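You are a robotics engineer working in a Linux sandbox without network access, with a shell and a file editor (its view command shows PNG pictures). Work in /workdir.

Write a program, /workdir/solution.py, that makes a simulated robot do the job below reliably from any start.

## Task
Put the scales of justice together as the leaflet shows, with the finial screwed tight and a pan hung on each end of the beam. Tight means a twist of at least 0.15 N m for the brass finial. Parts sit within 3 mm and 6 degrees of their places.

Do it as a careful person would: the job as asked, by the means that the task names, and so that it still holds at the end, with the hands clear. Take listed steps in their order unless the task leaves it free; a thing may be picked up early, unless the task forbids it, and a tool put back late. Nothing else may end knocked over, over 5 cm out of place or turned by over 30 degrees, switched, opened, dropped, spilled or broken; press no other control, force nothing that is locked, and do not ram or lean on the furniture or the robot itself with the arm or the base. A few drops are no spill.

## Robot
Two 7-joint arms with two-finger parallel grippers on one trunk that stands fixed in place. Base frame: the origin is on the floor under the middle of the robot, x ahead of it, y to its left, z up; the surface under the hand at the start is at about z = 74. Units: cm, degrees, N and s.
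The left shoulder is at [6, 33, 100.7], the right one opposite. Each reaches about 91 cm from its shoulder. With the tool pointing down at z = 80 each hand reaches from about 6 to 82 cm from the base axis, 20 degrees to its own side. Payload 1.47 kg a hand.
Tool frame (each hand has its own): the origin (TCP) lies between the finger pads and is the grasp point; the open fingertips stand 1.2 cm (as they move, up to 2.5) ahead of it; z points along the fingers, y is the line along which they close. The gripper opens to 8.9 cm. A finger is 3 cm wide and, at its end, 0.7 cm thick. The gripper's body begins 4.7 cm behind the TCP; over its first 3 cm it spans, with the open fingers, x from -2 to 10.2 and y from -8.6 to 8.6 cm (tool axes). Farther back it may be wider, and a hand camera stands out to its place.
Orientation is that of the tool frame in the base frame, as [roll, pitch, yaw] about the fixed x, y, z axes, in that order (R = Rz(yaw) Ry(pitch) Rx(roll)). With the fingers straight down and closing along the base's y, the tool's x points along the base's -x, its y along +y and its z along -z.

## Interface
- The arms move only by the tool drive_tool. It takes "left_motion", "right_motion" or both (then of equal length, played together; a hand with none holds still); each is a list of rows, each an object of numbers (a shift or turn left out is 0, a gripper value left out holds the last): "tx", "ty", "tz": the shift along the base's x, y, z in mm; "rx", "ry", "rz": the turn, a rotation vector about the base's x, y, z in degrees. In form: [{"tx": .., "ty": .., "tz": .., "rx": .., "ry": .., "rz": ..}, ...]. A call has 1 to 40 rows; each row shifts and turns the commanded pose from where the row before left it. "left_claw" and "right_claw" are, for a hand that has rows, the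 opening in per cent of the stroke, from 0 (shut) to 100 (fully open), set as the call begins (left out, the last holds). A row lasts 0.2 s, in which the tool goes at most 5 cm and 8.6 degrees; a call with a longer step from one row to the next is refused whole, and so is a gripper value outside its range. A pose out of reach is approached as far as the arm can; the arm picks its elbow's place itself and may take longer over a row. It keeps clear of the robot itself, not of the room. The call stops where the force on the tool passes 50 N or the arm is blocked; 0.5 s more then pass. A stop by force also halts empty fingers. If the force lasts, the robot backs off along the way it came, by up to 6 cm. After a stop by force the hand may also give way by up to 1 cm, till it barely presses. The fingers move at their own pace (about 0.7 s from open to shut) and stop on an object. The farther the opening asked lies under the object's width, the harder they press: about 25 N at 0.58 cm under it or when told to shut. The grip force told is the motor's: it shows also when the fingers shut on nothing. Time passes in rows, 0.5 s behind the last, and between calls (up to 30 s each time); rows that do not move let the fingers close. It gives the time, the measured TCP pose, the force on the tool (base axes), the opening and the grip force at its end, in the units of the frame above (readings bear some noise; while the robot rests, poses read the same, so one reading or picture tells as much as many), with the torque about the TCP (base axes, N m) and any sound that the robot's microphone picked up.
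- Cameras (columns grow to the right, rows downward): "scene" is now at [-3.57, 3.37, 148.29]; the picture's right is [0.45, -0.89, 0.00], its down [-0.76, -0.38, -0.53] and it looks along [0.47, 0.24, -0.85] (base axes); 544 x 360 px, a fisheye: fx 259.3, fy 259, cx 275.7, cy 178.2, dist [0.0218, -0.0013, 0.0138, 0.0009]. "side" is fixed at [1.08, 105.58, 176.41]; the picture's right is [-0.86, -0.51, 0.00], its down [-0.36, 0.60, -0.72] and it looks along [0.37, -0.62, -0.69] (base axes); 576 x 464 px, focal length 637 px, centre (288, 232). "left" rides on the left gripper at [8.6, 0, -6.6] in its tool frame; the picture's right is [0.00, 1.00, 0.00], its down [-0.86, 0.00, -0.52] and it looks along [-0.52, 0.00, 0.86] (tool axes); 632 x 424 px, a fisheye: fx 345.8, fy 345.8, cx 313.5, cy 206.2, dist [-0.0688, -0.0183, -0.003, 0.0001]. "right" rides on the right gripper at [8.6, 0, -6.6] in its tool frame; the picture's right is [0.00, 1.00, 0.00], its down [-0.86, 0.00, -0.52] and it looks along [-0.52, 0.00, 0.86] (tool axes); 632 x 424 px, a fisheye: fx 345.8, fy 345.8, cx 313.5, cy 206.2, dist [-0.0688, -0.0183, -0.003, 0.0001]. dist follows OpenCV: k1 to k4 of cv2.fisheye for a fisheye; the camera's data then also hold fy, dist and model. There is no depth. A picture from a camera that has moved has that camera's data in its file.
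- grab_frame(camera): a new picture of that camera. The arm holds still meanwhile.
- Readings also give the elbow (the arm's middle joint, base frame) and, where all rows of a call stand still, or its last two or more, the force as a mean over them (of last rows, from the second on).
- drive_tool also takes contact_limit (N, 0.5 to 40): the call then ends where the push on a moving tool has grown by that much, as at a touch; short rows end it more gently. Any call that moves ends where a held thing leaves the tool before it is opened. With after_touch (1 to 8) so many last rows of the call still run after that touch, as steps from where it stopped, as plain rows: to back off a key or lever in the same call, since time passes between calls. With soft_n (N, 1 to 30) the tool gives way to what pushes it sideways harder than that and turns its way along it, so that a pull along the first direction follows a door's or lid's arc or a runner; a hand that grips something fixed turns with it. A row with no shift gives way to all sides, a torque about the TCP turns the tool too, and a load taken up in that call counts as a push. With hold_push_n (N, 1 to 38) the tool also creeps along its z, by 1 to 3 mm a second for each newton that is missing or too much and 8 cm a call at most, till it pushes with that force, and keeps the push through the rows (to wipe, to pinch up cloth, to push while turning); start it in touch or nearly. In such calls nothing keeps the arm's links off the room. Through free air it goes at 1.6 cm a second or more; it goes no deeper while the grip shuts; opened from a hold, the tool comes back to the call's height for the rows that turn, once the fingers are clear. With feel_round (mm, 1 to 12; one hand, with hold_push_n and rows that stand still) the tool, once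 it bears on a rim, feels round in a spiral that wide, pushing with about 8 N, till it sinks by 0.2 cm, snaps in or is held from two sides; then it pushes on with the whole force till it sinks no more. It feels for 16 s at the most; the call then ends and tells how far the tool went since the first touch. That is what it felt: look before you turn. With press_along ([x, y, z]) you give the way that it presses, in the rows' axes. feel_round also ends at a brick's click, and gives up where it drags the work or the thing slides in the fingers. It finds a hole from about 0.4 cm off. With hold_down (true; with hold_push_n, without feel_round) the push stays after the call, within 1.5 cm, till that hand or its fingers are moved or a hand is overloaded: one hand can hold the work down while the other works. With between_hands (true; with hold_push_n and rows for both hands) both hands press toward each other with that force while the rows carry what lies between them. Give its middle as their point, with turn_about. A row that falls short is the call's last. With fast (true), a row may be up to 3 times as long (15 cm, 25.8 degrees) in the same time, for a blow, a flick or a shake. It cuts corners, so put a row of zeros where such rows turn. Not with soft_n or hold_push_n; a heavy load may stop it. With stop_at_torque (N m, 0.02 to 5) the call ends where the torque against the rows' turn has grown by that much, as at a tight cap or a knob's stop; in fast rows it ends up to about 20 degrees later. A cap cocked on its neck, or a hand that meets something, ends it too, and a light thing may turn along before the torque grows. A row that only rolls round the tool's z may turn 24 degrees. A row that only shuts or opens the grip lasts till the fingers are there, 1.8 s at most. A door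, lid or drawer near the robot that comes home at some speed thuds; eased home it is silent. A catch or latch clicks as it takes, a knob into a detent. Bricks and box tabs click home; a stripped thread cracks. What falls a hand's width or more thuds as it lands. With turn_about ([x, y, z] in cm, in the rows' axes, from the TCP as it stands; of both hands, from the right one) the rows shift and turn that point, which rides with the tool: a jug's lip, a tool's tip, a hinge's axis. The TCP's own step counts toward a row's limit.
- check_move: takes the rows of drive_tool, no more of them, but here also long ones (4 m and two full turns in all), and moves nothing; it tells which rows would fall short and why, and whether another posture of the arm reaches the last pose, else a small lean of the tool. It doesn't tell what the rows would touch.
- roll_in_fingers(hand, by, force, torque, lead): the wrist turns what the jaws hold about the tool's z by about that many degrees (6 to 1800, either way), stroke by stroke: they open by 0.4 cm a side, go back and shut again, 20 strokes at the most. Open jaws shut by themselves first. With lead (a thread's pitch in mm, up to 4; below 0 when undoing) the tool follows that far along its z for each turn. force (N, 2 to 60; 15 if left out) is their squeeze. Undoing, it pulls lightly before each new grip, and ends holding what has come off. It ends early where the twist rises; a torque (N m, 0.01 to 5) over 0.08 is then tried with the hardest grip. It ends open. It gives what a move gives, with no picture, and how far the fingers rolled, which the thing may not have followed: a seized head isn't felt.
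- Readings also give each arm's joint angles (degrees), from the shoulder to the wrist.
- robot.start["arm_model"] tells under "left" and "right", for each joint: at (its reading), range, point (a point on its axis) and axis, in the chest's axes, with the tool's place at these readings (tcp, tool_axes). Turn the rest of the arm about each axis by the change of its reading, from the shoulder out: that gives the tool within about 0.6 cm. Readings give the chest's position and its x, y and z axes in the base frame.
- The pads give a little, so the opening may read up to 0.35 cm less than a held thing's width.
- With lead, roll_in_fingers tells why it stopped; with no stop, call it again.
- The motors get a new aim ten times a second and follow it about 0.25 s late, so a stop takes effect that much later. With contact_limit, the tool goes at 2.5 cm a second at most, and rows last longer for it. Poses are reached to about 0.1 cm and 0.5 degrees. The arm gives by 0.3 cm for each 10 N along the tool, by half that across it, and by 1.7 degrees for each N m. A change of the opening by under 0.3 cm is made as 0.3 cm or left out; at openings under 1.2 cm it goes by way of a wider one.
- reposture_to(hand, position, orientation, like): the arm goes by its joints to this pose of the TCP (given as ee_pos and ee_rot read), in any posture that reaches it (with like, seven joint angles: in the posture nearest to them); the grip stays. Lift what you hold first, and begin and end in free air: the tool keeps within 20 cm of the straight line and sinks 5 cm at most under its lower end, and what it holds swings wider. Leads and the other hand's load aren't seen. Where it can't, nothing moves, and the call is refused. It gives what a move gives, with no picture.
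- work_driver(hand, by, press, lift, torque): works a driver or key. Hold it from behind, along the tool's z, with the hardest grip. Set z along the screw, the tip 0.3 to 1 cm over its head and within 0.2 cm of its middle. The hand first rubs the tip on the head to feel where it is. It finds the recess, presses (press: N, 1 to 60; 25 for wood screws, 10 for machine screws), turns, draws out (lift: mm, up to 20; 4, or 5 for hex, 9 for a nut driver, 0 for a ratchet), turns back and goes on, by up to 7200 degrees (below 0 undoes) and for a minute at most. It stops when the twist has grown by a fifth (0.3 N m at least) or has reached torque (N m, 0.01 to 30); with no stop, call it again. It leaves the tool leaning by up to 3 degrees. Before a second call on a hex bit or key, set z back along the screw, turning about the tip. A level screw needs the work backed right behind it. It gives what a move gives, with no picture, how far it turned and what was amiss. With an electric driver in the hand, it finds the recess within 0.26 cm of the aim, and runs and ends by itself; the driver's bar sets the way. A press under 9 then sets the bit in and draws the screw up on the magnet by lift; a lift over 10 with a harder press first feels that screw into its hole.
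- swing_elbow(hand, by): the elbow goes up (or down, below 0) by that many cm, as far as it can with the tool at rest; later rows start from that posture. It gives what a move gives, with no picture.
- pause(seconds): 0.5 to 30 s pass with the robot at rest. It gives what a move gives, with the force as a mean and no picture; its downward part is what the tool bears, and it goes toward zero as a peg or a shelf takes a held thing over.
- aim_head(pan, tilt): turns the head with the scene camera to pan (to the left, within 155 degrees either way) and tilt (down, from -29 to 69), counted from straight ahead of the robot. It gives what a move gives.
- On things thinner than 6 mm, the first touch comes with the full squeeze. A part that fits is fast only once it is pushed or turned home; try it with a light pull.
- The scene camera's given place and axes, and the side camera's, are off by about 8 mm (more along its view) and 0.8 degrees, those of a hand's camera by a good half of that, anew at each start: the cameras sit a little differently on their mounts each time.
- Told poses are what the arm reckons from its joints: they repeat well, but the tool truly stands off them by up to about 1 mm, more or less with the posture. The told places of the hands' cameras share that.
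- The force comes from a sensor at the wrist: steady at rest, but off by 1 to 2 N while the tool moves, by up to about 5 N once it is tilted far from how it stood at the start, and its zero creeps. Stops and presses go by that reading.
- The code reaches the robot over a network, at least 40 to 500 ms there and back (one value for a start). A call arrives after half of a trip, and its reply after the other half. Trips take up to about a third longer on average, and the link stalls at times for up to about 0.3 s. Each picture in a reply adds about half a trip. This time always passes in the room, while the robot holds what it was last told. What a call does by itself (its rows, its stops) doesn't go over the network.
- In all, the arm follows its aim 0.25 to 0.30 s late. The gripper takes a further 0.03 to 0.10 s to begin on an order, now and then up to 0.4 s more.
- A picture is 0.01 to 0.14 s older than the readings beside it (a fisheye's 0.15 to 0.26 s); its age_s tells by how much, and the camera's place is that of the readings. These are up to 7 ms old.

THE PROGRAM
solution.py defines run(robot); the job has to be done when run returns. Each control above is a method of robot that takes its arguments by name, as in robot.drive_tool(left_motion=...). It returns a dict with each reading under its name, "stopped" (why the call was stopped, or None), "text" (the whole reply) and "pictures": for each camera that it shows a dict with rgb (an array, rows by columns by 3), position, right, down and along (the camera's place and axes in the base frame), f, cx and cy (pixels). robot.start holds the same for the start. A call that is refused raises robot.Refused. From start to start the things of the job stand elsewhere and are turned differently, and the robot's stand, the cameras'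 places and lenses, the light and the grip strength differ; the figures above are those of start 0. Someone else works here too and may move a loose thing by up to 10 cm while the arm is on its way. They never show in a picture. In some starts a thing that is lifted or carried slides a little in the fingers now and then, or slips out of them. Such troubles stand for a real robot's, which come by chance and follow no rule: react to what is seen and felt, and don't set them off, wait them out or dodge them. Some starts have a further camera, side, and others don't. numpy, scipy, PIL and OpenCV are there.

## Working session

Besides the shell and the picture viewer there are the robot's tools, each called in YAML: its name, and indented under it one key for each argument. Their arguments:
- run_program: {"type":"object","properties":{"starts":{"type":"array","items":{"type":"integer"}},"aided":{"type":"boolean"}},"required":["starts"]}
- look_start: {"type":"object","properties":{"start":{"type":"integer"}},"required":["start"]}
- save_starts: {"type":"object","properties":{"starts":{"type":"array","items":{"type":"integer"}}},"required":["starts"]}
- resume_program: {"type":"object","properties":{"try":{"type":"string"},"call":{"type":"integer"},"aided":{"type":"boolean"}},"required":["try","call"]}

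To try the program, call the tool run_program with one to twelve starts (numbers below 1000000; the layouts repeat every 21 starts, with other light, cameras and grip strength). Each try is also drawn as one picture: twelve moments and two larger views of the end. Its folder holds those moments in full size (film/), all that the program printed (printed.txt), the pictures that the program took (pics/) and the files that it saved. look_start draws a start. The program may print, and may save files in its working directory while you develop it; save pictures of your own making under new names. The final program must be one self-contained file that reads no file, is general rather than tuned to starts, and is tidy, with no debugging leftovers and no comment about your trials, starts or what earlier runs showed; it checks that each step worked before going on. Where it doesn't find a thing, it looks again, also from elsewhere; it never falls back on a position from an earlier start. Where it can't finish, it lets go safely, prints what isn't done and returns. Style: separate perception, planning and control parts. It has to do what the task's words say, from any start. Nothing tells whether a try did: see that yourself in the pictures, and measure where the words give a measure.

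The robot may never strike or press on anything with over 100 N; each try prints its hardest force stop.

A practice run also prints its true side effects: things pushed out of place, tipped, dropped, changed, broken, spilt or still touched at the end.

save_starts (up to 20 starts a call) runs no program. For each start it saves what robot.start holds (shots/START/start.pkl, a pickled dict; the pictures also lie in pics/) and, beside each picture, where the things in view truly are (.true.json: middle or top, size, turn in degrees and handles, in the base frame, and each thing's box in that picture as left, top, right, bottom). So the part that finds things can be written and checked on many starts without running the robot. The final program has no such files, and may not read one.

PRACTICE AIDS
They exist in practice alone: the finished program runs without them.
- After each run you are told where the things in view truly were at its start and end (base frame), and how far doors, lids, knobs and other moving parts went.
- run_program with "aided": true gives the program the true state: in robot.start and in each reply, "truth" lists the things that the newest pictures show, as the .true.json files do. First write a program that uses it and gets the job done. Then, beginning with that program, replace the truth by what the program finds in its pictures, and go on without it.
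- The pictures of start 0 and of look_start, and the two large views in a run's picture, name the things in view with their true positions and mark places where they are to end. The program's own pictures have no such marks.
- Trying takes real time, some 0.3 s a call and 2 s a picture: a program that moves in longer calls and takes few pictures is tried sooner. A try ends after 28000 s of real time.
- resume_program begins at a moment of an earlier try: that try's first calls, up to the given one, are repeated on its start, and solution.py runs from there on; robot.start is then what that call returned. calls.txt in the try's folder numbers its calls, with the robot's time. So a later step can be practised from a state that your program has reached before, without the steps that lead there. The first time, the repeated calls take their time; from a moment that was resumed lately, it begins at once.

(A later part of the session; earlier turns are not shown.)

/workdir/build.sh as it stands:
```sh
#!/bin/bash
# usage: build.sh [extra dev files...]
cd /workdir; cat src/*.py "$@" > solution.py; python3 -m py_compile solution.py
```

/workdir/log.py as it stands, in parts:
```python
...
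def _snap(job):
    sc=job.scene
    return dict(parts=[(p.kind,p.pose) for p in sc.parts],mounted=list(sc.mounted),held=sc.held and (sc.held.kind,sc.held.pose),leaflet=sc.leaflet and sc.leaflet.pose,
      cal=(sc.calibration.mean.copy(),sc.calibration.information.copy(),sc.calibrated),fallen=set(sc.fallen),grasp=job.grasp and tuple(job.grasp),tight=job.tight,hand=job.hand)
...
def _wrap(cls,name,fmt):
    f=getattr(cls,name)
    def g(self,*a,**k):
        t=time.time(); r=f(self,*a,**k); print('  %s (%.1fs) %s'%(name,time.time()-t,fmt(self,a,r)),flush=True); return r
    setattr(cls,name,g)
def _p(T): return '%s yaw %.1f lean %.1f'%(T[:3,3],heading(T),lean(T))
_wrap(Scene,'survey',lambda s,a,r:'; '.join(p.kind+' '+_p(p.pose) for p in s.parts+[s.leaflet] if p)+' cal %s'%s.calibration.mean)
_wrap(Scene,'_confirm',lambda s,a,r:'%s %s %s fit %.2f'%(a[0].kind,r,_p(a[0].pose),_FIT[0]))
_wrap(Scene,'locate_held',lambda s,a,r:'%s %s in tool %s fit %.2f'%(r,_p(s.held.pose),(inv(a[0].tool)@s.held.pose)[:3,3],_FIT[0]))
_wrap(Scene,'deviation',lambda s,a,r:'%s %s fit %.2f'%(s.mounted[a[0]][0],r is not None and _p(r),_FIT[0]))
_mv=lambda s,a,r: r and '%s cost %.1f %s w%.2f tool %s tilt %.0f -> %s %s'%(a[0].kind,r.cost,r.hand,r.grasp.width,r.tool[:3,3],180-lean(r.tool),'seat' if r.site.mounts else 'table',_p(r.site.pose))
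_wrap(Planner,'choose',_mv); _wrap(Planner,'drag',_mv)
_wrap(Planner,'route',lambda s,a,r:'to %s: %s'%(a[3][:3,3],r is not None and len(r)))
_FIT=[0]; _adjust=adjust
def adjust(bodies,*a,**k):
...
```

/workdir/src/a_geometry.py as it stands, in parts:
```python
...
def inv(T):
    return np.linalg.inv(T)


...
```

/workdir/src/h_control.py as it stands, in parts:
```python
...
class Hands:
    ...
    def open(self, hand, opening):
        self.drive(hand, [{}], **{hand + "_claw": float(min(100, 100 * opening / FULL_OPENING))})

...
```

```bash
cd /workdir && cat src/g_*.py
```

```text
# ---------------------------------------------------------------------------
# Planning: clearances, routes and the choice of grasps
# ---------------------------------------------------------------------------

HOVER = 8.0              # how far the open hand stands back for a look before it takes a part
PLAY = 1.4               # how much wider than a part the fingers open
HANDLING = 4.0           # the cost of one more pick and place, against the costs of awkward grasps
SHUN = 2.5               # the cost of a pose that has led to trouble
LINK_RADIUS = 5.5

# A beam that is held by its faces cannot be set down flat; let go like this, it tips onto its underside.
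TIPPED = [shift(z=0.6) @ resting("beam", turn(X, roll)) for roll in (48, -48)]

Site = namedtuple("Site", "pose way rest")               # way: the offsets through which a part comes in
Move = namedtuple("Move", "cost hand grasp tool site")   # tool: where the hand takes the part


def table_site(T, rest=None):
    """A place on the table, with the pose in which a part that is left there comes to rest. Seats have none."""
    return Site(T, [2.5 * Z], T if rest is None else rest)


def seats(plinth, kind):
    """The free seats for a kind of part. Each way ends just over the first touch."""
    if kind != "pan":
        height = {"column": STEP_TOP, "beam": STEP_TOP + COLUMN_HEIGHT, "finial": THREAD_TOP}[kind]
        return [Site(plinth.pose @ shift(z=height), [(STUD_TOP - height + gap) * Z for gap in (2.0, 0.45)], None)]
    beam = plinth.pose @ dict(plinth.mounted)["beam"]
    hung = [plinth.pose @ offset for other, offset in plinth.mounted if other == "pan"]
    ends = beam @ turn(Z, np.array([0, 180])) @ shift(PIN_SPAN, 0, BEAM_HEIGHT - BOSS_BOTTOM)
    ways = [np.array([start, (2.3, 0, 2.6), (0, 0, 2.6), (0, 0, 2.0)])
            for start in ((6.3, 0, 2.6), (2.3, 5.9, 2.6), (2.3, -5.9, 2.6))]
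    return [Site(end, list(way @ end[:3, :3].T), None)
            for end in ends if all(apart(end, pan)[0] > PIN_SPAN for pan in hung) for way in ways]


def nearest_hold(kind, sites, grasp, tool):
    """The site, and the tool pose that holds a part there, which lie nearest to a tool pose."""
    holds = [(site, hold) for site in sites for hold in site.pose @ symmetries(kind) @ grasp.tool]
    return min(holds, key=lambda pair: np.dot(apart(pair[1], tool), (1, 0.2)))


def hand_points(opening):
    """The hand's boxes, with room to spare round all but the fingers' ends, and their corners."""
    boxes = np.vstack([hand_boxes(opening), [CAMERA_BOX]])
    boxes[4:] += (-0.5, 0.5)
    return boxes, np.array([(x, y, z) for xs, ys, zs in boxes for x in xs for y in ys for z in zs])


class Space:
    """The room that the table and some things leave free."""

    def __init__(self, things, table):
        self.things, self.table = things, table
        self.cloud = np.vstack([thing.cloud for thing in things] + [[(0, 0, -1e3)]])
        self.tree = cKDTree(self.cloud)

    def top(self, kinds):
        return max([thing.cloud[:, 2].max() for thing in self.things if thing.kind in kinds] + [self.table])

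    def distance(self, points):
        return np.minimum(self.tree.query(points, distance_upper_bound=10)[0], 10)

    def hand_gap(self, tools, opening):
        """How far the hand stays from the things (3 cm at most); negative where it meets the table."""
        boxes, corners = hand_points(opening)
        gaps = np.where(apply(tools, corners)[..., 2].min(1) > self.table + 0.07, 3.0, -1.0)
        bounds = np.stack([corners.min(0), corners.max(0)], -1)[None]
        for chunk in np.array_split(np.flatnonzero(gaps > 0), 1 + len(tools) // 100):
            if len(chunk):
                near = self.cloud[cKDTree(tools[chunk, :3, 3]).query(self.cloud)[0] < 30]
                local = apply(inv(tools[chunk]), near)
                index = np.nonzero(box_distance(local, bounds) < 3)
                np.minimum.at(gaps, chunk[index[0]], box_distance(local[index], boxes))
        return gaps

    def link_gap(self, arm, joints):
        """How far the forearm and the wrist stay from the things and the table."""
        points = arm.forward(joints)[1]
        spine = np.concatenate([np.linspace(points[:, 3], points[:, 4], 8), points[None, :, 6]])
        return np.minimum(self.distance(spine), spine[..., 2] - self.table).min(0) - LINK_RADIUS

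    def admits(self, kind, site, gap):
        """Whether a part keeps this far from the things at a site and on its way there."""
        places = pose(p=np.array(site.way + [np.zeros(3)])) @ site.pose
        return self.load_gap(places, SHAPES[kind].cloud).min() > gap

    def load_gap(self, tools, load):
        return self.distance(apply(tools, load)).min(1) if len(load) else np.full(len(tools), 10.0)


class Planner:
    def __init__(self, start):
        self.arms = {hand: Arm(start, hand) for hand in HANDS}
        self.shunned = []        # (hand, tool pose) pairs that led to trouble

    def burden(self, hand, tools, openings, space):
        """How awkward each tool pose is; infinite if it is out of reach or not clear."""
        gaps, cost = np.zeros(len(tools)), np.full(len(tools), np.inf)
        near = self.arms[hand].stretch(tools) < LONGEST_STRETCH + 0.5
        for opening in np.unique(openings[near]):
            gaps[near & (openings == opening)] = space.hand_gap(tools[near & (openings == opening)], opening)
        clear = gaps > 0.07
        if clear.any():
            joints, awkward = self.arms[hand].postures(tools[clear])
            awkward[space.link_gap(self.arms[hand], joints) < 1] = np.inf
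            cost[clear] = awkward + np.maximum(1 - gaps[clear], 0)
        return cost

    def rate(self, hand, kind, grasps, site, space):
        """The cost of each grasp at a site, and the tool pose of its best look-alike."""
        alike = site.pose @ symmetries(kind)[:, None] @ np.array([grasp.tool for grasp in grasps])
        tools, widths = alike.reshape(-1, 4, 4), np.tile([grasp.width for grasp in grasps], len(alike))
        tilt = 180 - lean(tools)
        cost = (site.rest is None) * ((tilt / 25) ** 2 + 8 * np.maximum(-tools[:, 2, 0], 0))
        for other, tool in self.shunned:
            cost += SHUN * (other == hand) * (np.linalg.norm((tools - tool) * (7, 7, 7, 1), axis=(1, 2)) < 4)
        stations = [(tools, widths)] + [(tools @ shift(z=-back), widths + PLAY) for back in (0, HOVER / 2, HOVER)]
        stations += [(shift(*offset) @ tools, widths) for offset in site.way]
        worst = np.zeros(len(tools))
        for poses, openings in stations:
            alive = np.isfinite(worst)
            if alive.any():
                worst[alive] = np.maximum(worst[alive], self.burden(hand, poses[alive], openings[alive], space))
        cost = (cost + worst + 0.2 * (1 - tools[:, 0, 0])).reshape(alike.shape[:2])
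        return cost.min(0), alike[cost.argmin(0), np.arange(len(grasps))]

    def spare_sites(self, kind, space):
        """Places on the table, within both hands' reach, where a part can be set down and taken anew."""
        spots = np.array([(x, y, space.table) for x in range(42, 63, 4) for y in range(-16, 25, 4)], float)
        room = cKDTree(space.cloud[:, :2]).query(spots[:, :2])[0]
        merit = np.minimum(room, 18) - 0.1 * np.linalg.norm(spots[:, :2] - (52, 0), axis=1)
        rests = RESTS[kind][:2 if kind in ROUND else 1]
        sites = []
        for _ in range(2):
            spot = spots[merit.argmax()]
            merit[np.linalg.norm(spots - spot, axis=1) < 12] -= 100
            for attitude, yaws in rests:
                for place in shift(*spot) @ turn(Z, np.arange(0, yaws[-1] + 1, 30)):
                    sites.append(table_site(place @ resting(kind, attitude)))
                    if kind == "beam":
                        sites += [table_site(place @ tipped, sites[-1].rest) for tipped in TIPPED]
        return [site for site in sites if space.admits(kind, site, 2.5)]

    def choose(self, thing, seats, space, holding=None):
        """The first move of the easiest way to bring a part to one of its seats, or None.

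        Holding is the hand and the grasp, if the part is in a hand already; with no way to a seat it is put down."""
        grasps = [grasp for grasp in GRASPS[thing.kind] if grasp.carries] + ([holding[1]] if holding else [])
        own = np.array([grasp.cost for grasp in grasps])

        def rated(site):
            return np.array([self.rate(hand, thing.kind, grasps, site, space)[0] for hand in HANDS])

        first, tools = zip(*(self.rate(hand, thing.kind, grasps, table_site(thing.pose), space) for hand in HANDS))
        if holding:
            first = np.full(np.shape(first), np.inf)
            first[HANDS.index(holding[0]), -1] = 0
        if not np.isfinite(first).any():
            return None
        never = np.full(np.shape(first), np.inf)
        sites, arriving, leaving = [None] + seats, [never] + [rated(site) for site in seats], [first] + [never] * len(seats)
        for spare in (False, True):
            for site in self.spare_sites(thing.kind, space) if spare else []:
                sites.append(site)
                arriving.append(rated(site))
                leaving.append(arriving[-1] if site.rest is site.pose else rated(table_site(site.rest)))
            pairs = np.array(leaving)[:, None] + np.array(arriving) + own + HANDLING
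            graph = pairs.min((2, 3))
            totals, before = dijkstra(np.where(np.isfinite(graph), graph, 0), indices=0, return_predecessors=True)
            totals[1 + len(seats):] += 1e3 if holding else np.inf
            step = 1 + np.r_[totals[1:], np.inf].argmin()
            total = np.r_[totals, np.inf][step]
            if total < 2 * HANDLING:
                break
        if not np.isfinite(total):
            return None
        while before[step] != 0:
            step = before[step]
        h, g = np.unravel_index(pairs[0, step].argmin(), pairs.shape[2:])
        return Move(total, HANDS[h], grasps[g], tools[h][g], sites[step])

    def placing(self, hand, kind, grasp, sites, space):
        """The easiest of these sites for a part that is held so, with the tool's pose there, or None."""
        ratings = [self.rate(hand, kind, [grasp], site, space) for site in sites]
        options = [(costs[0], site, tools[0]) for site, (costs, tools) in zip(sites, ratings) if np.isfinite(costs[0])]
        return min(options, key=lambda option: option[0])[1:] if options else None

    def workable(self, plinth, T, space, limit):
        """Whether each step that is left can be done with no more than this cost, were the plinth at this pose."""
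        model = Thing("plinth", T)
        model.mounted = list(plinth.mounted)
        grip = finial_grip(T @ shift(z=THREAD_TOP))
        if len(model.mounted) <= 3 and self.upright_hand(grip, 2 * FINIAL_RADIUS + PLAY, space) is None:
            return False
        for kind in PARTS[1 + len(model.mounted):]:
            sites = seats(model, kind)
            if not self.easy(kind, sites[:3], Space(space.things + [model], space.table), limit):
                return False
            model.mounted.append((kind, inv(model.pose) @ sites[0].pose))
        return True

    def easy(self, kind, sites, space, limit):
        """Whether a part can be held at one of these sites with no more than this cost."""
        grasps = sorted((g for g in GRASPS[kind] if g.carries and g.cost < limit), key=lambda g: g.cost)
        batches = [grasps[first:first + 40] for first in range(0, len(grasps), 40)]
        return any((self.rate(hand, kind, batch, site, space)[0] + [g.cost for g in batch]).min() < limit
                   for batch in batches for site in sites for hand in HANDS)

    def upright_hand(self, point, opening, space):
        """The hand and tool pose that can best roll about the vertical through a point, or None."""
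        tools = np.array([hand_down(point, azimuth) for azimuth in range(-180, 180, 15)])
        if space.hand_gap(tools, opening).min() < 0.07:
            return None
        costs = []
        for hand in HANDS:
            joints, cost = self.arms[hand].postures(np.vstack([tools, shift(z=3) @ tools]))
            costs.append(cost.reshape(2, -1).max(0) + np.abs(joints[:len(tools), 6]) / 180)
        h, t = np.unravel_index(np.argmin(costs), np.shape(costs))
        return (HANDS[h], tools[t]) if np.isfinite(costs[h][t]) else None

    def drag(self, thing, space, suits):
        """The shortest slide of a thing over the table that makes it suit, as a Move, or None."""
        load = thing.cloud
        grasps = fitting(apply(inv(thing.pose), load), GRASPS[thing.kind])
        centre = shift(*thing.pose[:2, 3])
        slides = [(np.hypot(x, y) + abs(yaw) / 6, shift(x, y) @ centre @ turn(Z, yaw) @ inv(centre))
                  for x in range(-18, 7, 3) for y in range(-12, 13, 3) for yaw in (0, 25, -25, 50, -50)]
        starts = {hand: self.rate(hand, thing.kind, grasps, table_site(thing.pose), space) for hand in HANDS}
        for _, slide in sorted(slides, key=lambda pair: pair[0])[1:]:
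            goal = slide @ thing.pose
            motions = line(thing.pose, goal) @ inv(thing.pose)
            gaps = space.load_gap(motions, load)
            if gaps.min() < min(1.5, gaps[0] - 0.05) or gaps[-1] < 1.5 or not suits(slide):
                continue
            options = [(costs[g] + grasps[g].cost, hand, g) for hand, (costs, _) in starts.items()
                       for g in np.flatnonzero(np.isfinite(costs))]
            for cost, hand, g in sorted(options)[:8]:
                tool = starts[hand][1][g]
                passing = np.vstack([motions @ tool, [slide @ tool @ shift(z=-HOVER)]])
                if np.isfinite(self.burden(hand, passing, np.full(len(passing), grasps[g].width + PLAY), space)).all():
                    return Move(cost, hand, grasps[g], tool, table_site(goal))
        return None

    def climb(self, hand, tool, height):
        """A path up by this height that draws in where the arm's reach ends, or None."""
        arm = self.arms[hand]
        inward = unit((arm.shoulder - tool[:3, 3]) * (1, 1, 0))
        rises, pulls = np.linspace(0, height, 2 + int(height / 2))[1:], np.arange(0, 18, 1.5)
        tools = pose(p=rises[:, None, None] * Z + pulls[:, None] * inward) @ tool
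        within = arm.stretch(tools) < LONGEST_STRETCH - 0.7 * (rises[:, None] > 2)
        if not within.any(1).all():
            return None
        return np.vstack([[tool], tools[np.arange(len(rises)), within.argmax(1)]])

    def route(self, hand, joints, start, goal, opening, load, space):
        """A clear path for the tool: up, across and down. Load: the held part's points in the tool frame."""
        arm = self.arms[hand]
        outline = np.vstack([hand_points(opening)[1], load])

        def lowest(tools):
            return apply(tools, outline)[..., 2].min(-1)

        def gaps(tools):
            return np.minimum(space.hand_gap(tools, opening), space.load_gap(tools, load))

        def passable(path):
            reach = np.min([np.linalg.norm(path[:, :3, 3] - end[:3, 3], axis=1) / 4 + 0.8 * gap - 0.1
                            for end, gap in zip((start, goal), at_ends)], axis=0)
            if (gaps(path) < np.minimum(reach, 2.0)).any():
                return False
            passed = arm.follow(path, joints)
            return passed is not None and space.link_gap(arm, passed).min() > 0.5

        at_ends = gaps(np.array([start, goal]))
        distance, angle = apart(start, goal)
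        if distance < 6 and angle < 30 and passable(line(start, goal)):
            return line(start, goal)
        tall = ("column", "pan") if len(load) else ("column", "pan", "plinth", "finial")
        safe = max(space.top(tall) + 2.5, space.table + 6, min(lowest(goal), space.table + 22))
        for level in safe + np.array([0, 5, 10, -4, -8]):
            up, down = (self.climb(hand, end, max(level - lowest(end), 0.01)) for end in (start, goal))
            risen = arm.follow(up, joints) if up is not None and down is not None else None
            if risen is None:
                continue
            arrived = arm.postures(down[-1:])[0][0]
            count = int(max(apart(up[-1], down[-1])[0] / 1.2, np.abs(arrived - risen[-1]).max() / 4)) + 3
            shares = np.linspace(0, 1, count)
            swing = arm.forward(risen[-1] + shares[:, None] * (arrived - risen[-1]))[0]
            for bulge in ((0, 0), (-7, 0), (-15, 0), (0, 10), (0, -10), (-10, 15), (-10, -15), (8, 0), (-24, 0)):
                across = pose(p=np.sin(np.pi * shares)[:, None] * (*bulge, 0)) @ swing
                across[:, 2, 3] += np.maximum(level - lowest(across), 0)
                path = np.vstack([up[1:], across[1:-1], down[::-1]])
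                if passable(path):
                    return path
        return None
```

```bash
cd /workdir && cat src/i_*.py
```

```text
# ---------------------------------------------------------------------------
# Control: getting about and looking, with one hand at a time
# ---------------------------------------------------------------------------

PARKS = {"left": hand_down((44, 52, 108)), "right": hand_down((44, -52, 108))}
LOOKOUTS = [
    {"left": [((58, 40, 103), 0, 35), ((58, 24, 103), 90, 15), ((58, 32, 103), -90, 15)],
     "right": [((58, -8, 103), 0, 35), ((58, -6, 103), -70, 12), ((58, -6, 103), 110, 15)]},
    {"left": [((44, 48, 104), 20, 15), ((64, 50, 103), 60, 25), ((62, 16, 103), 0, 30), ((42, 16, 104), -60, 10)],
     "right": [((44, -26, 104), -20, 15), ((64, -28, 103), -60, 25), ((64, 2, 103), 50, 25), ((42, -2, 104), 60, 10)]},
]
FEELER = 3.0             # N, the touch that ends a careful move


class Worker:
    def __init__(self, robot):
        self.hands, self.planner, self.scene = Hands(robot), Planner(robot.start), Scene()
        self.hand = None         # the working hand; the other one is parked
        self.grasp = None        # how it holds a part, as last measured
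        self.way_back = []       # the poses by which it came into a tight place

    @property
    def tool(self):
        return self.hands.tool(self.hand)

    def space(self, *without):
        things = [thing for thing in self.scene.parts + [self.scene.leaflet] if thing and thing not in without]
        return Space(things, self.scene.calibration.table)

    def route(self, goal):
        held = self.scene.held
        load = apply(inv(self.grasp.tool), SHAPES[held.kind].cloud) if held else np.zeros((0, 3))
        return self.planner.route(self.hand, self.hands.joints(self.hand), self.tool, goal,
                                  self.hands.opening(self.hand), load, self.space())

    def plain_posture(self, tool):
        return self.planner.arms[self.hand].postures(tool[None])[0][0]

    def back_off(self):
        while self.way_back:
            self.hands.straight(self.hand, self.way_back.pop(), 1.0)

    def park(self, routed=True):
        """Take the hand aside and bring its arm into its plainest posture. With no route, it goes straight up first."""
        self.back_off()
        park = PARKS[self.hand]
        path = self.route(park) if routed else None
        if path is None:
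            path = self.planner.climb(self.hand, self.tool, max(park[2, 3] - self.tool[2, 3], 0.5))
        if path is not None:
            self.hands.follow(self.hand, path)
        self.hands.reposture(self.hand, park, self.plain_posture(park))

    def use(self, hand, opening):
        """Work with this hand from now on; an arm that has wound itself up is straightened."""
        self.back_off()
        if self.hand and (self.hand != hand or np.abs(self.plain_posture(self.tool) - self.hands.joints(hand)).max() > 45):
            self.park()
        self.hand = hand
        if abs(self.hands.opening(hand) - opening) > 0.3:
            self.hands.open(hand, opening)

    def travel(self, goal):
        self.back_off()
        path = self.route(goal)
        if path is None:
            self.park()
            path = self.route(goal)
        if path is None:
            raise Trouble(f"there is no clear way for the {self.hand} hand")
        self.arrive(self.hands.follow(self.hand, path), goal)

    def creep(self, goal, step=0.5):
        """A straight move that ends at a touch."""
        self.arrive(self.hands.straight(self.hand, goal, step, contact_limit=2 * FEELER), goal)

    def arrive(self, stopped, goal):
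        self.check_hold()
        distance, angle = apart(self.tool, goal)
        if distance > 0.5 or angle > 3:
            raise Trouble(f"the {self.hand} hand stayed {distance:.1f} cm and {angle:.0f} degrees short ({stopped})")

    def check_hold(self):
        held = self.scene.held
        if held and self.hands.opening(self.hand) < max(self.grasp.width - 0.7, 0.15):
            self.scene.forget(held)
            raise Surprise(f"the {held.kind} has left the fingers")

    def view(self):
        picture = self.hands.picture(self.hand)
        return View(self.hand, picture, self.scene.calibration, self.tool, self.hands.opening(self.hand))

    def look(self):
        """Take a picture and bring the scene and the grasp up to date."""
        view, held = self.view(), self.scene.held
        self.check_hold()
        if held:
            held.pose = self.tool @ inv(self.grasp.tool)
            self.scene.locate_held(view)
            self.grasp = self.grasp._replace(tool=inv(held.pose) @ self.tool)
        self.scene.update(view)
        return view

    def look_at_plinth(self):
        view = self.look()
        if not self.scene.locate_plinth(view):
            raise Surprise("the plinth is not where it was")
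        return view

    def tour(self, lookouts):
        """Pictures from those of these places that the hands can get to."""
        views = []
        for hand in sorted(lookouts, key=lambda hand: hand != self.hand):
            for lookout in lookouts[hand]:
                self.use(hand, FULL_OPENING)
                path = self.route(hand_down(*lookout))
                if path is None:
                    self.park()
                    path = self.route(hand_down(*lookout))
                if path is not None:
                    self.hands.follow(hand, path)
                    views.append(self.view())
        return views

    def round_plinth(self):
        """Lookouts from which the plinth is seen closely and from several sides."""
        middle = self.scene.plinth.middle
        hand = HANDS[int(middle[1] < 0)]
        places = [(middle + apply(turn(Z, azimuth), (-14, 0, 18)), azimuth, 30) for azimuth in (-80, -20, 40, 100)]
        return {hand: places}


# ---------------------------------------------------------------------------
# Control: taking, leaving and mounting parts
# ---------------------------------------------------------------------------

CAUGHT = {"column": 1.0, "beam": 0.45, "finial": 0.45, "pan": 0.75}   # a part that catches stays higher over its seat
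TIGHT = 0.15             # N m
TWIST = 0.24             # N m, well over tight and well under what turns the plinth on the table
THREAD_LEAD = 0.8        # mm


class Handler(Worker):
    def __init__(self, robot):
        super().__init__(robot)
        self.intent = None       # the hand and the tool pose that the present plan depends on

    def pick(self, thing, move):
        opening = move.grasp.width + PLAY
        self.intent = move.hand, move.tool
        self.use(move.hand, opening)
        self.travel(move.tool @ shift(z=-HOVER))
        view = self.look()
        if thing not in self.scene.parts or not self.scene.locate(thing, view):
            raise Surprise(f"the {thing.kind} is not where it was")
        _, tool = nearest_hold(thing.kind, [table_site(thing.pose)], move.grasp, move.tool)
        distance, angle = apart(tool, move.tool)
        if distance > 1 or angle > 8:
            raise Surprise(f"the {thing.kind} has moved")
        if self.space(thing).hand_gap(line(tool @ shift(z=-HOVER), tool), opening).min() < 0:
            raise Trouble(f"the {thing.kind} has to be taken another way")
        self.hands.straight(self.hand, tool @ shift(z=1 - HOVER))
        self.way_back = [tool @ shift(z=-HOVER)]
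        self.creep(tool)
        self.hands.open(self.hand, 0)
        width = self.hands.opening(self.hand)
        if abs(width - move.grasp.width + 0.05) > 0.35:
            self.let_go(opening)
            self.scene.forget(thing)
            self.look()
            raise Trouble(f"the fingers closed to {width:.1f} cm where the {thing.kind} should be")
        self.scene.parts.remove(thing)
        self.scene.held, self.grasp, self.way_back = thing, move.grasp, []

    def let_go(self, opening):
        self.hands.open(self.hand, opening)
        self.way_back = [self.tool @ shift(z=-HOVER)]
        self.back_off()

    def lower(self, goal, beyond=0.7):
        """Go down till the held part bears; gives how far it then is over its goal."""
        self.hands.straight(self.hand, shift(z=-beyond) @ goal, 0.25, contact_limit=FEELER)
        self.check_hold()
        return self.tool[2, 3] - goal[2, 3]

    def head_for(self, sites):
        """Carry the held part to where the way into the easiest of these sites begins; gives it and the tool's goal."""
        kind = self.scene.held.kind
        placing = self.planner.placing(self.hand, kind, self.grasp, sites, self.space())
        if placing is None:
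            raise Trouble(f"the {kind} cannot be brought there as it is held")
        site, goal = placing
        self.intent = self.hand, goal
        self.travel(shift(*site.way[0]) @ goal)
        return site, goal

    def leave(self, site):
        """Let the held part go at a site on the table, and see how it has come to rest."""
        thing, self.scene.held = self.scene.held, None
        thing.pose, thing.perched = site.rest, False
        self.scene.parts.append(thing)
        self.let_go(self.grasp.width + PLAY)
        view = self.look()
        if thing not in self.scene.parts or not self.scene.locate(thing, view):
            self.scene.forget(thing)

    def put_down(self, site):
        kind = self.scene.held.kind
        _, goal = self.head_for([site])
        self.look()
        if not self.space().admits(kind, site, 1.0):
            raise Surprise(f"the place for the {kind} is no longer free")
        _, goal = nearest_hold(kind, [site], self.grasp, goal)
        self.creep(shift(z=1.5) @ goal)
        if self.lower(goal, 0.5 if site.rest is site.pose else 0) > 0.7:
            raise Trouble(f"the {kind} did not come down on the table")
        self.leave(site)

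    def drag(self, thing, suits):
        """Bring a thing that is out of easy reach nearer, by as little as will do."""
        move = self.planner.drag(thing, self.space(thing), suits)
        if move is None:
            raise Trouble(f"the {thing.kind} is out of reach")
        self.pick(thing, move)
        _, goal = nearest_hold(thing.kind, [move.site], move.grasp, move.site.pose @ inv(thing.pose) @ self.tool)
        raised = shift(z=0.5 if thing.kind == "plinth" else 0.05)
        self.hands.follow(self.hand, raised @ np.array([self.tool, goal]), 0.8)
        self.hands.straight(self.hand, goal)
        self.leave(move.site)

    def line_up(self, site, goal, stations):
        """Bring the held part along these stations of its way, steering by sight; gives the seat and the tool's goal."""
        held = self.scene.held
        for count, (here, there) in enumerate(zip(stations, stations[1:] + stations[-1:] * 3), 1):
            self.look_at_plinth()
            if held.fit < GOOD_FIT:
                raise Trouble(f"the {held.kind} is not seen in the fingers as it should be")
            before, (seat, goal) = goal, nearest_hold(held.kind, seats(self.scene.plinth, held.kind), self.grasp, goal)
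            distance, angle = apart(before, goal)
            if distance > 1.5 or angle > 15:
                raise Surprise(f"the {held.kind} and its seat have shifted against each other")
            if distance > 0.3 or angle > 3:
                self.creep(shift(*here) @ goal)
            if here is not there:
                self.way_back.append(shift(*here) @ goal)
            self.creep(shift(*there) @ goal)
            if count >= len(stations) and distance < 0.08:
                break
        return site._replace(pose=seat.pose), goal

    def insert(self, goal):
        """Slide the held part home, feeling for the hole where it catches; tells whether it got there."""
        caught = CAUGHT[self.scene.held.kind]
        over = self.lower(goal)
        for _ in range(4):
            if over < caught:
                break
            self.hands.feel(self.hand)
            self.check_hold()
            before, over = over, self.tool[2, 3] - goal[2, 3]
            if before - over < 0.15:
                break
        return -0.55 < over < caught

    def mount(self, sites):
        kind = self.scene.held.kind
        site, goal = self.head_for(sites)
        stations = list(site.way)
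        for _ in range(3):
            site, goal = self.line_up(site, goal, stations)
            self.way_back.append(self.tool)
            if self.insert(goal):
                self.scene.held = None
                self.scene.mounted.append((kind, inv(self.scene.plinth.pose) @ site.pose))
                return self.let_go(self.grasp.width + PLAY)
            print(f"the {kind} did not go home")
            self.hands.straight(self.hand, self.way_back.pop(), 1.0)
            stations = stations[-1:]
        raise Trouble(f"the {kind} would not go to its seat")

    def screw_finial(self):
        """Roll the finial down its thread till it is hard to turn; tells whether it then bears the twist."""
        opening = 2 * FINIAL_RADIUS + PLAY

        def grip():
            return finial_grip(self.scene.plinth.pose @ dict(self.scene.mounted)["finial"])

        self.intent = self.planner.upright_hand(grip(), opening, self.space())
        if self.intent is None:
            raise Trouble("no hand can stand upright over the finial")
        hand, tool = self.intent
        self.use(hand, opening)
        self.travel(shift(z=3) @ tool)
        self.look_at_plinth()
        if np.linalg.norm(grip() - tool[:3, 3]) > 1:
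            raise Surprise("the finial is not where it was")
        tool = pose(tool[:3, :3], grip())
        self.hands.straight(hand, shift(z=2.8) @ tool)
        self.way_back = [shift(z=3) @ tool]
        self.creep(tool)
        try:
            if any(self.hands.screw(hand, 1800, TWIST, THREAD_LEAD) for _ in range(4)):
                return self.hands.bears_twist(hand, 1.2 * TIGHT)
            return False
        finally:
            self.let_go(opening)


# ---------------------------------------------------------------------------
# Control: the job, step by step
# ---------------------------------------------------------------------------

STEPS = ("column", "beam", "finial", "tightening", "pan", "pan", "inspection")
PATIENCE = 16            # tries at one step
IN_PLACE = (0.3, 6.0)    # cm and degrees


class Job(Handler):
    def __init__(self, robot):
        super().__init__(robot)
        self.tight = self.inspected = False
        self.setbacks = 0        # since the held part was taken
        self.approved = None     # where the plinth stood when it was last found workable

    def undone(self):
        return STEPS[len(self.scene.mounted) + self.tight + self.inspected:]

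    def start(self):
        for self.hand in HANDS:
            self.park(routed=False)

    def free_seats(self, kind, *without):
        plinth = self.scene.plinth
        if not plinth or kind != self.undone()[0]:
            return []
        return [site for site in seats(plinth, kind) if self.space(plinth, *without).admits(kind, site, 0.8)]

    def survey(self):
        """Look the table over, from more and more places while something is missing."""
        scene, views = self.scene, []
        for lookouts in LOOKOUTS:
            views += self.tour(lookouts)
            scene.survey(views)
            if not scene.missing and all(part.fit > SURE_FIT for part in scene.parts if part.kind in scene.fallen):
                return
        if scene.plinth:
            views += self.tour(self.round_plinth())
            kind = self.undone()[0]
            sites = seats(scene.plinth, kind) if kind in PARTS else []
            scene.search(views, [(kind, site.pose) for site in sites])
            for part in scene.others():
                if part.kind == kind and part.perched:
                    self.take_as_mounted(part, sites)
        if scene.missing:
            raise Trouble("not found: " + ", ".join(scene.missing))

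    def take_as_mounted(self, part, sites):
        """A part that has fallen right onto its seat stays there."""
        for site in sites:
            if any((np.array(apart(T, site.pose)) < IN_PLACE).all() for T in part.pose @ symmetries(part.kind)):
                self.scene.parts.remove(part)
                self.scene.mounted.append((part.kind, inv(self.scene.plinth.pose) @ site.pose))
                return

    def check_seat(self, index):
        """Measure a mounted part from here and, if it seems off, from other sides; one that is off is given up."""
        scene, kind = self.scene, self.scene.mounted[index][0]
        views = [self.look_at_plinth()]
        for again in (False, True):
            if again:
                views = self.tour(self.round_plinth()) or views
                if not scene.locate_plinth(views[-1]):
                    raise Surprise("the plinth is not where it was")
            deviation = scene.deviation(index, views)
            distance, angle = (np.inf, np.inf) if deviation is None else apart(deviation, np.eye(4))
            if distance < IN_PLACE[0] and angle < IN_PLACE[1]:
                return print(f"the {kind} sits {10 * distance:.1f} mm and {angle:.1f} degrees from its place")
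        if kind == "pan" or index == len(scene.mounted) - 1 and not self.tight:
            del scene.mounted[index]
            scene.fallen.add(kind)
        raise Surprise(f"the {kind} is not seen in its place")

    def make_workable(self):
        """Slide the plinth if some step could not be done where it stands; tells whether it had to be."""
        plinth, bare = self.scene.plinth, self.space(*self.scene.parts)
        if self.approved is not None and apart(self.approved, plinth.pose)[0] < 1:
            return False
        if self.planner.workable(plinth, plinth.pose, bare, 6):
            self.approved = plinth.pose
            return False
        self.drag(plinth, lambda slide: self.planner.workable(plinth, slide @ plinth.pose, bare, 3.5))
        return True

    def fetch(self, kind):
        """Carry out one pick and place that brings a part of this kind to its seat, or nearer to that."""
        things = [thing for thing in self.scene.parts if thing.kind == kind]
        moves = [(self.planner.choose(thing, self.free_seats(kind, thing), self.space(thing)), thing) for thing in things]
        moves = [(move, thing) for move, thing in moves if move]
        if not moves:
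            thing, space = things[0], self.space(things[0])
            return self.drag(thing, lambda slide: self.planner.easy(kind, [table_site(slide @ thing.pose)], space, 2))
        move, thing = min(moves, key=lambda pair: pair[0].cost)
        self.setbacks = 0
        self.pick(thing, move)
        self.deliver(move.site)

    def deliver(self, site):
        if site.rest is not None:
            return self.put_down(site)
        self.mount(self.free_seats(self.scene.held.kind))
        self.check_seat(len(self.scene.mounted) - 1)

    def go_on_holding(self, to_seat):
        """Find a new way for the part that is still in the hand."""
        held = self.scene.held
        self.back_off()
        sites = self.free_seats(held.kind) if to_seat and not self.scene.missing else []
        move = self.planner.choose(held, sites, self.space(), (self.hand, self.grasp))
        if move is None:
            return self.drop_off()
        self.deliver(move.site)

    def drop_off(self):
        """Set the held part down on the freest spot, however it may come to rest."""
        held, space = self.scene.held, self.space()
        site = self.planner.spare_sites(held.kind, space)[0]
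        self.travel(hand_down(site.pose[:3, 3] + 20 * Z))
        self.hands.straight(self.hand, hand_down(site.pose[:3, 3] + 3 * Z), 0.4, contact_limit=FEELER)
        self.scene.forget(held)
        self.let_go(self.grasp.width + PLAY)

    def tighten(self):
        index = STEPS.index("finial")
        tight = self.screw_finial()
        if tight:
            self.scene.mounted[index] = "finial", shift(z=STEP_TOP + COLUMN_HEIGHT + BEAM_HEIGHT)
        self.check_seat(index)
        if not tight:
            raise Trouble("the finial is not tight")
        print(f"the finial bears a twist of over {TIGHT} N m")
        self.tight = True

    def inspect(self):
        lookouts = self.round_plinth()
        self.tour({hand: places[1:2] for hand, places in lookouts.items()})
        for index in (3, 4):
            self.check_seat(index)
        self.inspected = True

    def step(self):
        if self.scene.held:
            self.go_on_holding(self.setbacks < 3)
        elif self.scene.missing:
            self.survey()
        elif self.undone()[0] == "inspection":
            self.inspect()
        elif self.make_workable():
            print("the plinth has been brought within reach")
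        elif self.undone()[0] == "tightening":
            self.tighten()
        else:
            self.fetch(self.undone()[0])

    def attempt(self, action, *arguments):
        self.intent = None
        try:
            action(*arguments)
        except Trouble as trouble:
            print(trouble)
            self.setbacks += 1
            if self.intent and not isinstance(trouble, Surprise):
                self.planner.shunned.append(self.intent)

    def work(self):
        self.attempt(self.start)
        tries = Counter()
        while self.undone() and tries[self.undone()] < PATIENCE:
            tries[self.undone()] += 1
            self.attempt(self.step)
        for _ in range(3):
            if self.scene.held:
                self.attempt(self.go_on_holding, False)
        self.attempt(self.park)
        print("Not done: " + ", ".join(self.undone()) if self.undone() else "The scales are put together.")


def run(robot):
    Job(robot).work()
```

```bash
cd /workdir && python3 - <<'E'
s=open('log.py').read()
s=s.replace("parts=[(p.kind,p.pose) for p in sc.parts]","parts=[(p.kind,p.pose,p.perched) for p in sc.parts]")
s=s.replace("""_wrap(Scene,'_confirm',lambda s,a,r:'%s %s %s fit %.2f'%(a[0].kind,r,_p(a[0].pose),_FIT[0]))""","""_wrap(Scene,'search',lambda s,a,r:'; '.join(p.kind+' '+_p(p.pose)+' perched %s fit %.2f'%(p.perched,p.fit) for p in s.parts))
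_wrap(Scene,'_confirm',lambda s,a,r:'%s %s %s fit %.2f rise %.2f'%(a[0].kind,r,_p(a[0].pose),a[0].fit,a[0].rise))""")
s=s.replace("'%s %s in tool %s fit %.2f'%(r,_p(s.held.pose),(inv(a[0].tool)@s.held.pose)[:3,3],_FIT[0])","'%s in tool %s fit %.2f'%(_p(s.held.pose),(inv(a[0].tool)@s.held.pose)[:3,3],s.held.fit)")
s=s.replace("'seat' if r.site.mounts else 'table'","'seat' if r.site.rest is None else 'table'")
s=s.replace("_FIT=[0];","_wrap(Planner,'workable',lambda s,a,r:'%s %s'%(_p(a[1]),r))\n_FIT=[0];")
open('log.py','w').write(s)
E
./build.sh log.py && echo ok; python3 -m pyflakes --version 2>&1 | head -1; ls; ls runs | tail -30
```

```text
ok
python3.13: No module named pyflakes
__pycache__
base.py
build.sh
dev.py
ed.py
exp1.py
exp2.py
exp3.py
exp4.py
exp5.py
fit1.py
fit2.py
fitdev.py
kin.py
log.py
mont.py
pics
rect.py
runs
shots
show.sh
solution.py
src
start0
t.py
v
xlib.py
009_start20
010_start20
011_start20
012_start20
013_start20
014_start5
015_start21
015_start22
015_start23
015_start24
015_start25
015_start26
015_start27
015_start28
015_start29
015_start30
015_start31
016_start32
016_start33
016_start34
016_start35
016_start36
016_start37
017_start32
018_start32
019_start32
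020_start21
020_start23
020_start24
020_start32
```

run_program:
  starts: [23,32]
  aided: true

```text
start 23: the program ran to its end; ended at 574 s after 209 calls; force stops 0; side effects: none; picture: runs/021_start23/film.png
truly, at the start (base frame, cm): marble plinth middle [47.4, -6.8, 82.2], turned 146.0 degrees; reeded column middle [79.7, 44.4, 79.5], turned 61.0 degrees; balance beam middle [69.8, -5.7, 75.2], turned 145.0 degrees; hanging pan middle [76.9, 32.2, 78.3], turned -74.0 degrees; hanging pan middle [76.3, 19.1, 78.3], turned -119.0 degrees; brass finial middle [48.8, 16.7, 75.2], turned -136.0 degrees
truly, at the end (base frame, cm): marble plinth middle [47.4, -6.8, 82.2], turned 145.0 degrees; reeded column middle [47.4, -6.8, 82.5], turned 11.0 degrees; balance beam middle [47.4, -6.8, 89.2], turned 145.0 degrees; hanging pan middle [40.4, -2.1, 85.8], turned -35.0 degrees; hanging pan middle [54.3, -11.7, 85.8], turned -35.0 degrees; brass finial middle [47.4, -6.8, 90.9], turned 36.0 degrees
the column sits 0.6 mm and 0.1 degrees from its place
the beam sits 2.1 mm and 0.4 degrees from its place
there is no clear way for the left hand
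the finial sits 0.4 mm and 0.2 degrees from its place
the finial sits 0.3 mm and 0.1 degrees from its place
the finial bears a twist of over 0.15 N m
the pan sits 1.7 mm and 0.9 degrees from its place
the pan sits 2.1 mm and 0.6 degrees from its place
the pan sits 2.3 mm and 0.5 degrees from its place
the pan sits 1.6 mm and 0.3 degrees from its place
The scales are put together.

start 32: the program ran to its end; ended at 564 s after 208 calls; force stops 0; side effects: none; picture: runs/021_start32/film.png
truly, at the start (base frame, cm): marble plinth middle [64.3, 18.4, 82.2], turned 158.0 degrees; reeded column middle [43.7, 28.6, 79.5], turned 103.0 degrees; balance beam middle [63.5, -17.8, 75.2], turned -148.0 degrees; hanging pan middle [73.5, 30.8, 78.3], turned 97.0 degrees; hanging pan middle [79.2, 4.1, 78.3], turned -95.0 degrees; brass finial middle [73.1, 42.7, 75.2], turned 90.0 degrees
truly, at the end (base frame, cm): marble plinth middle [64.3, 18.4, 82.2], turned 159.0 degrees; reeded column middle [64.4, 18.4, 82.5], turned 84.0 degrees; balance beam middle [64.4, 18.4, 89.2], turned 159.0 degrees; hanging pan middle [56.5, 21.6, 85.8], turned 157.0 degrees; hanging pan middle [72.2, 15.3, 85.8], turned -22.0 degrees; brass finial middle [64.3, 18.4, 90.9], turned 91.0 degrees
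the column sits 1.0 mm and 0.3 degrees from its place
the beam sits 1.6 mm and 0.4 degrees from its place
the finial sits 0.1 mm and 0.1 degrees from its place
the finial sits 0.3 mm and 0.0 degrees from its place
the finial bears a twist of over 0.15 N m
the pan sits 1.8 mm and 0.9 degrees from its place
the pan sits 0.8 mm and 0.2 degrees from its place
the pan sits 2.1 mm and 2.6 degrees from its place
the pan sits 1.6 mm and 0.8 degrees from its place
The scales are put together.
```

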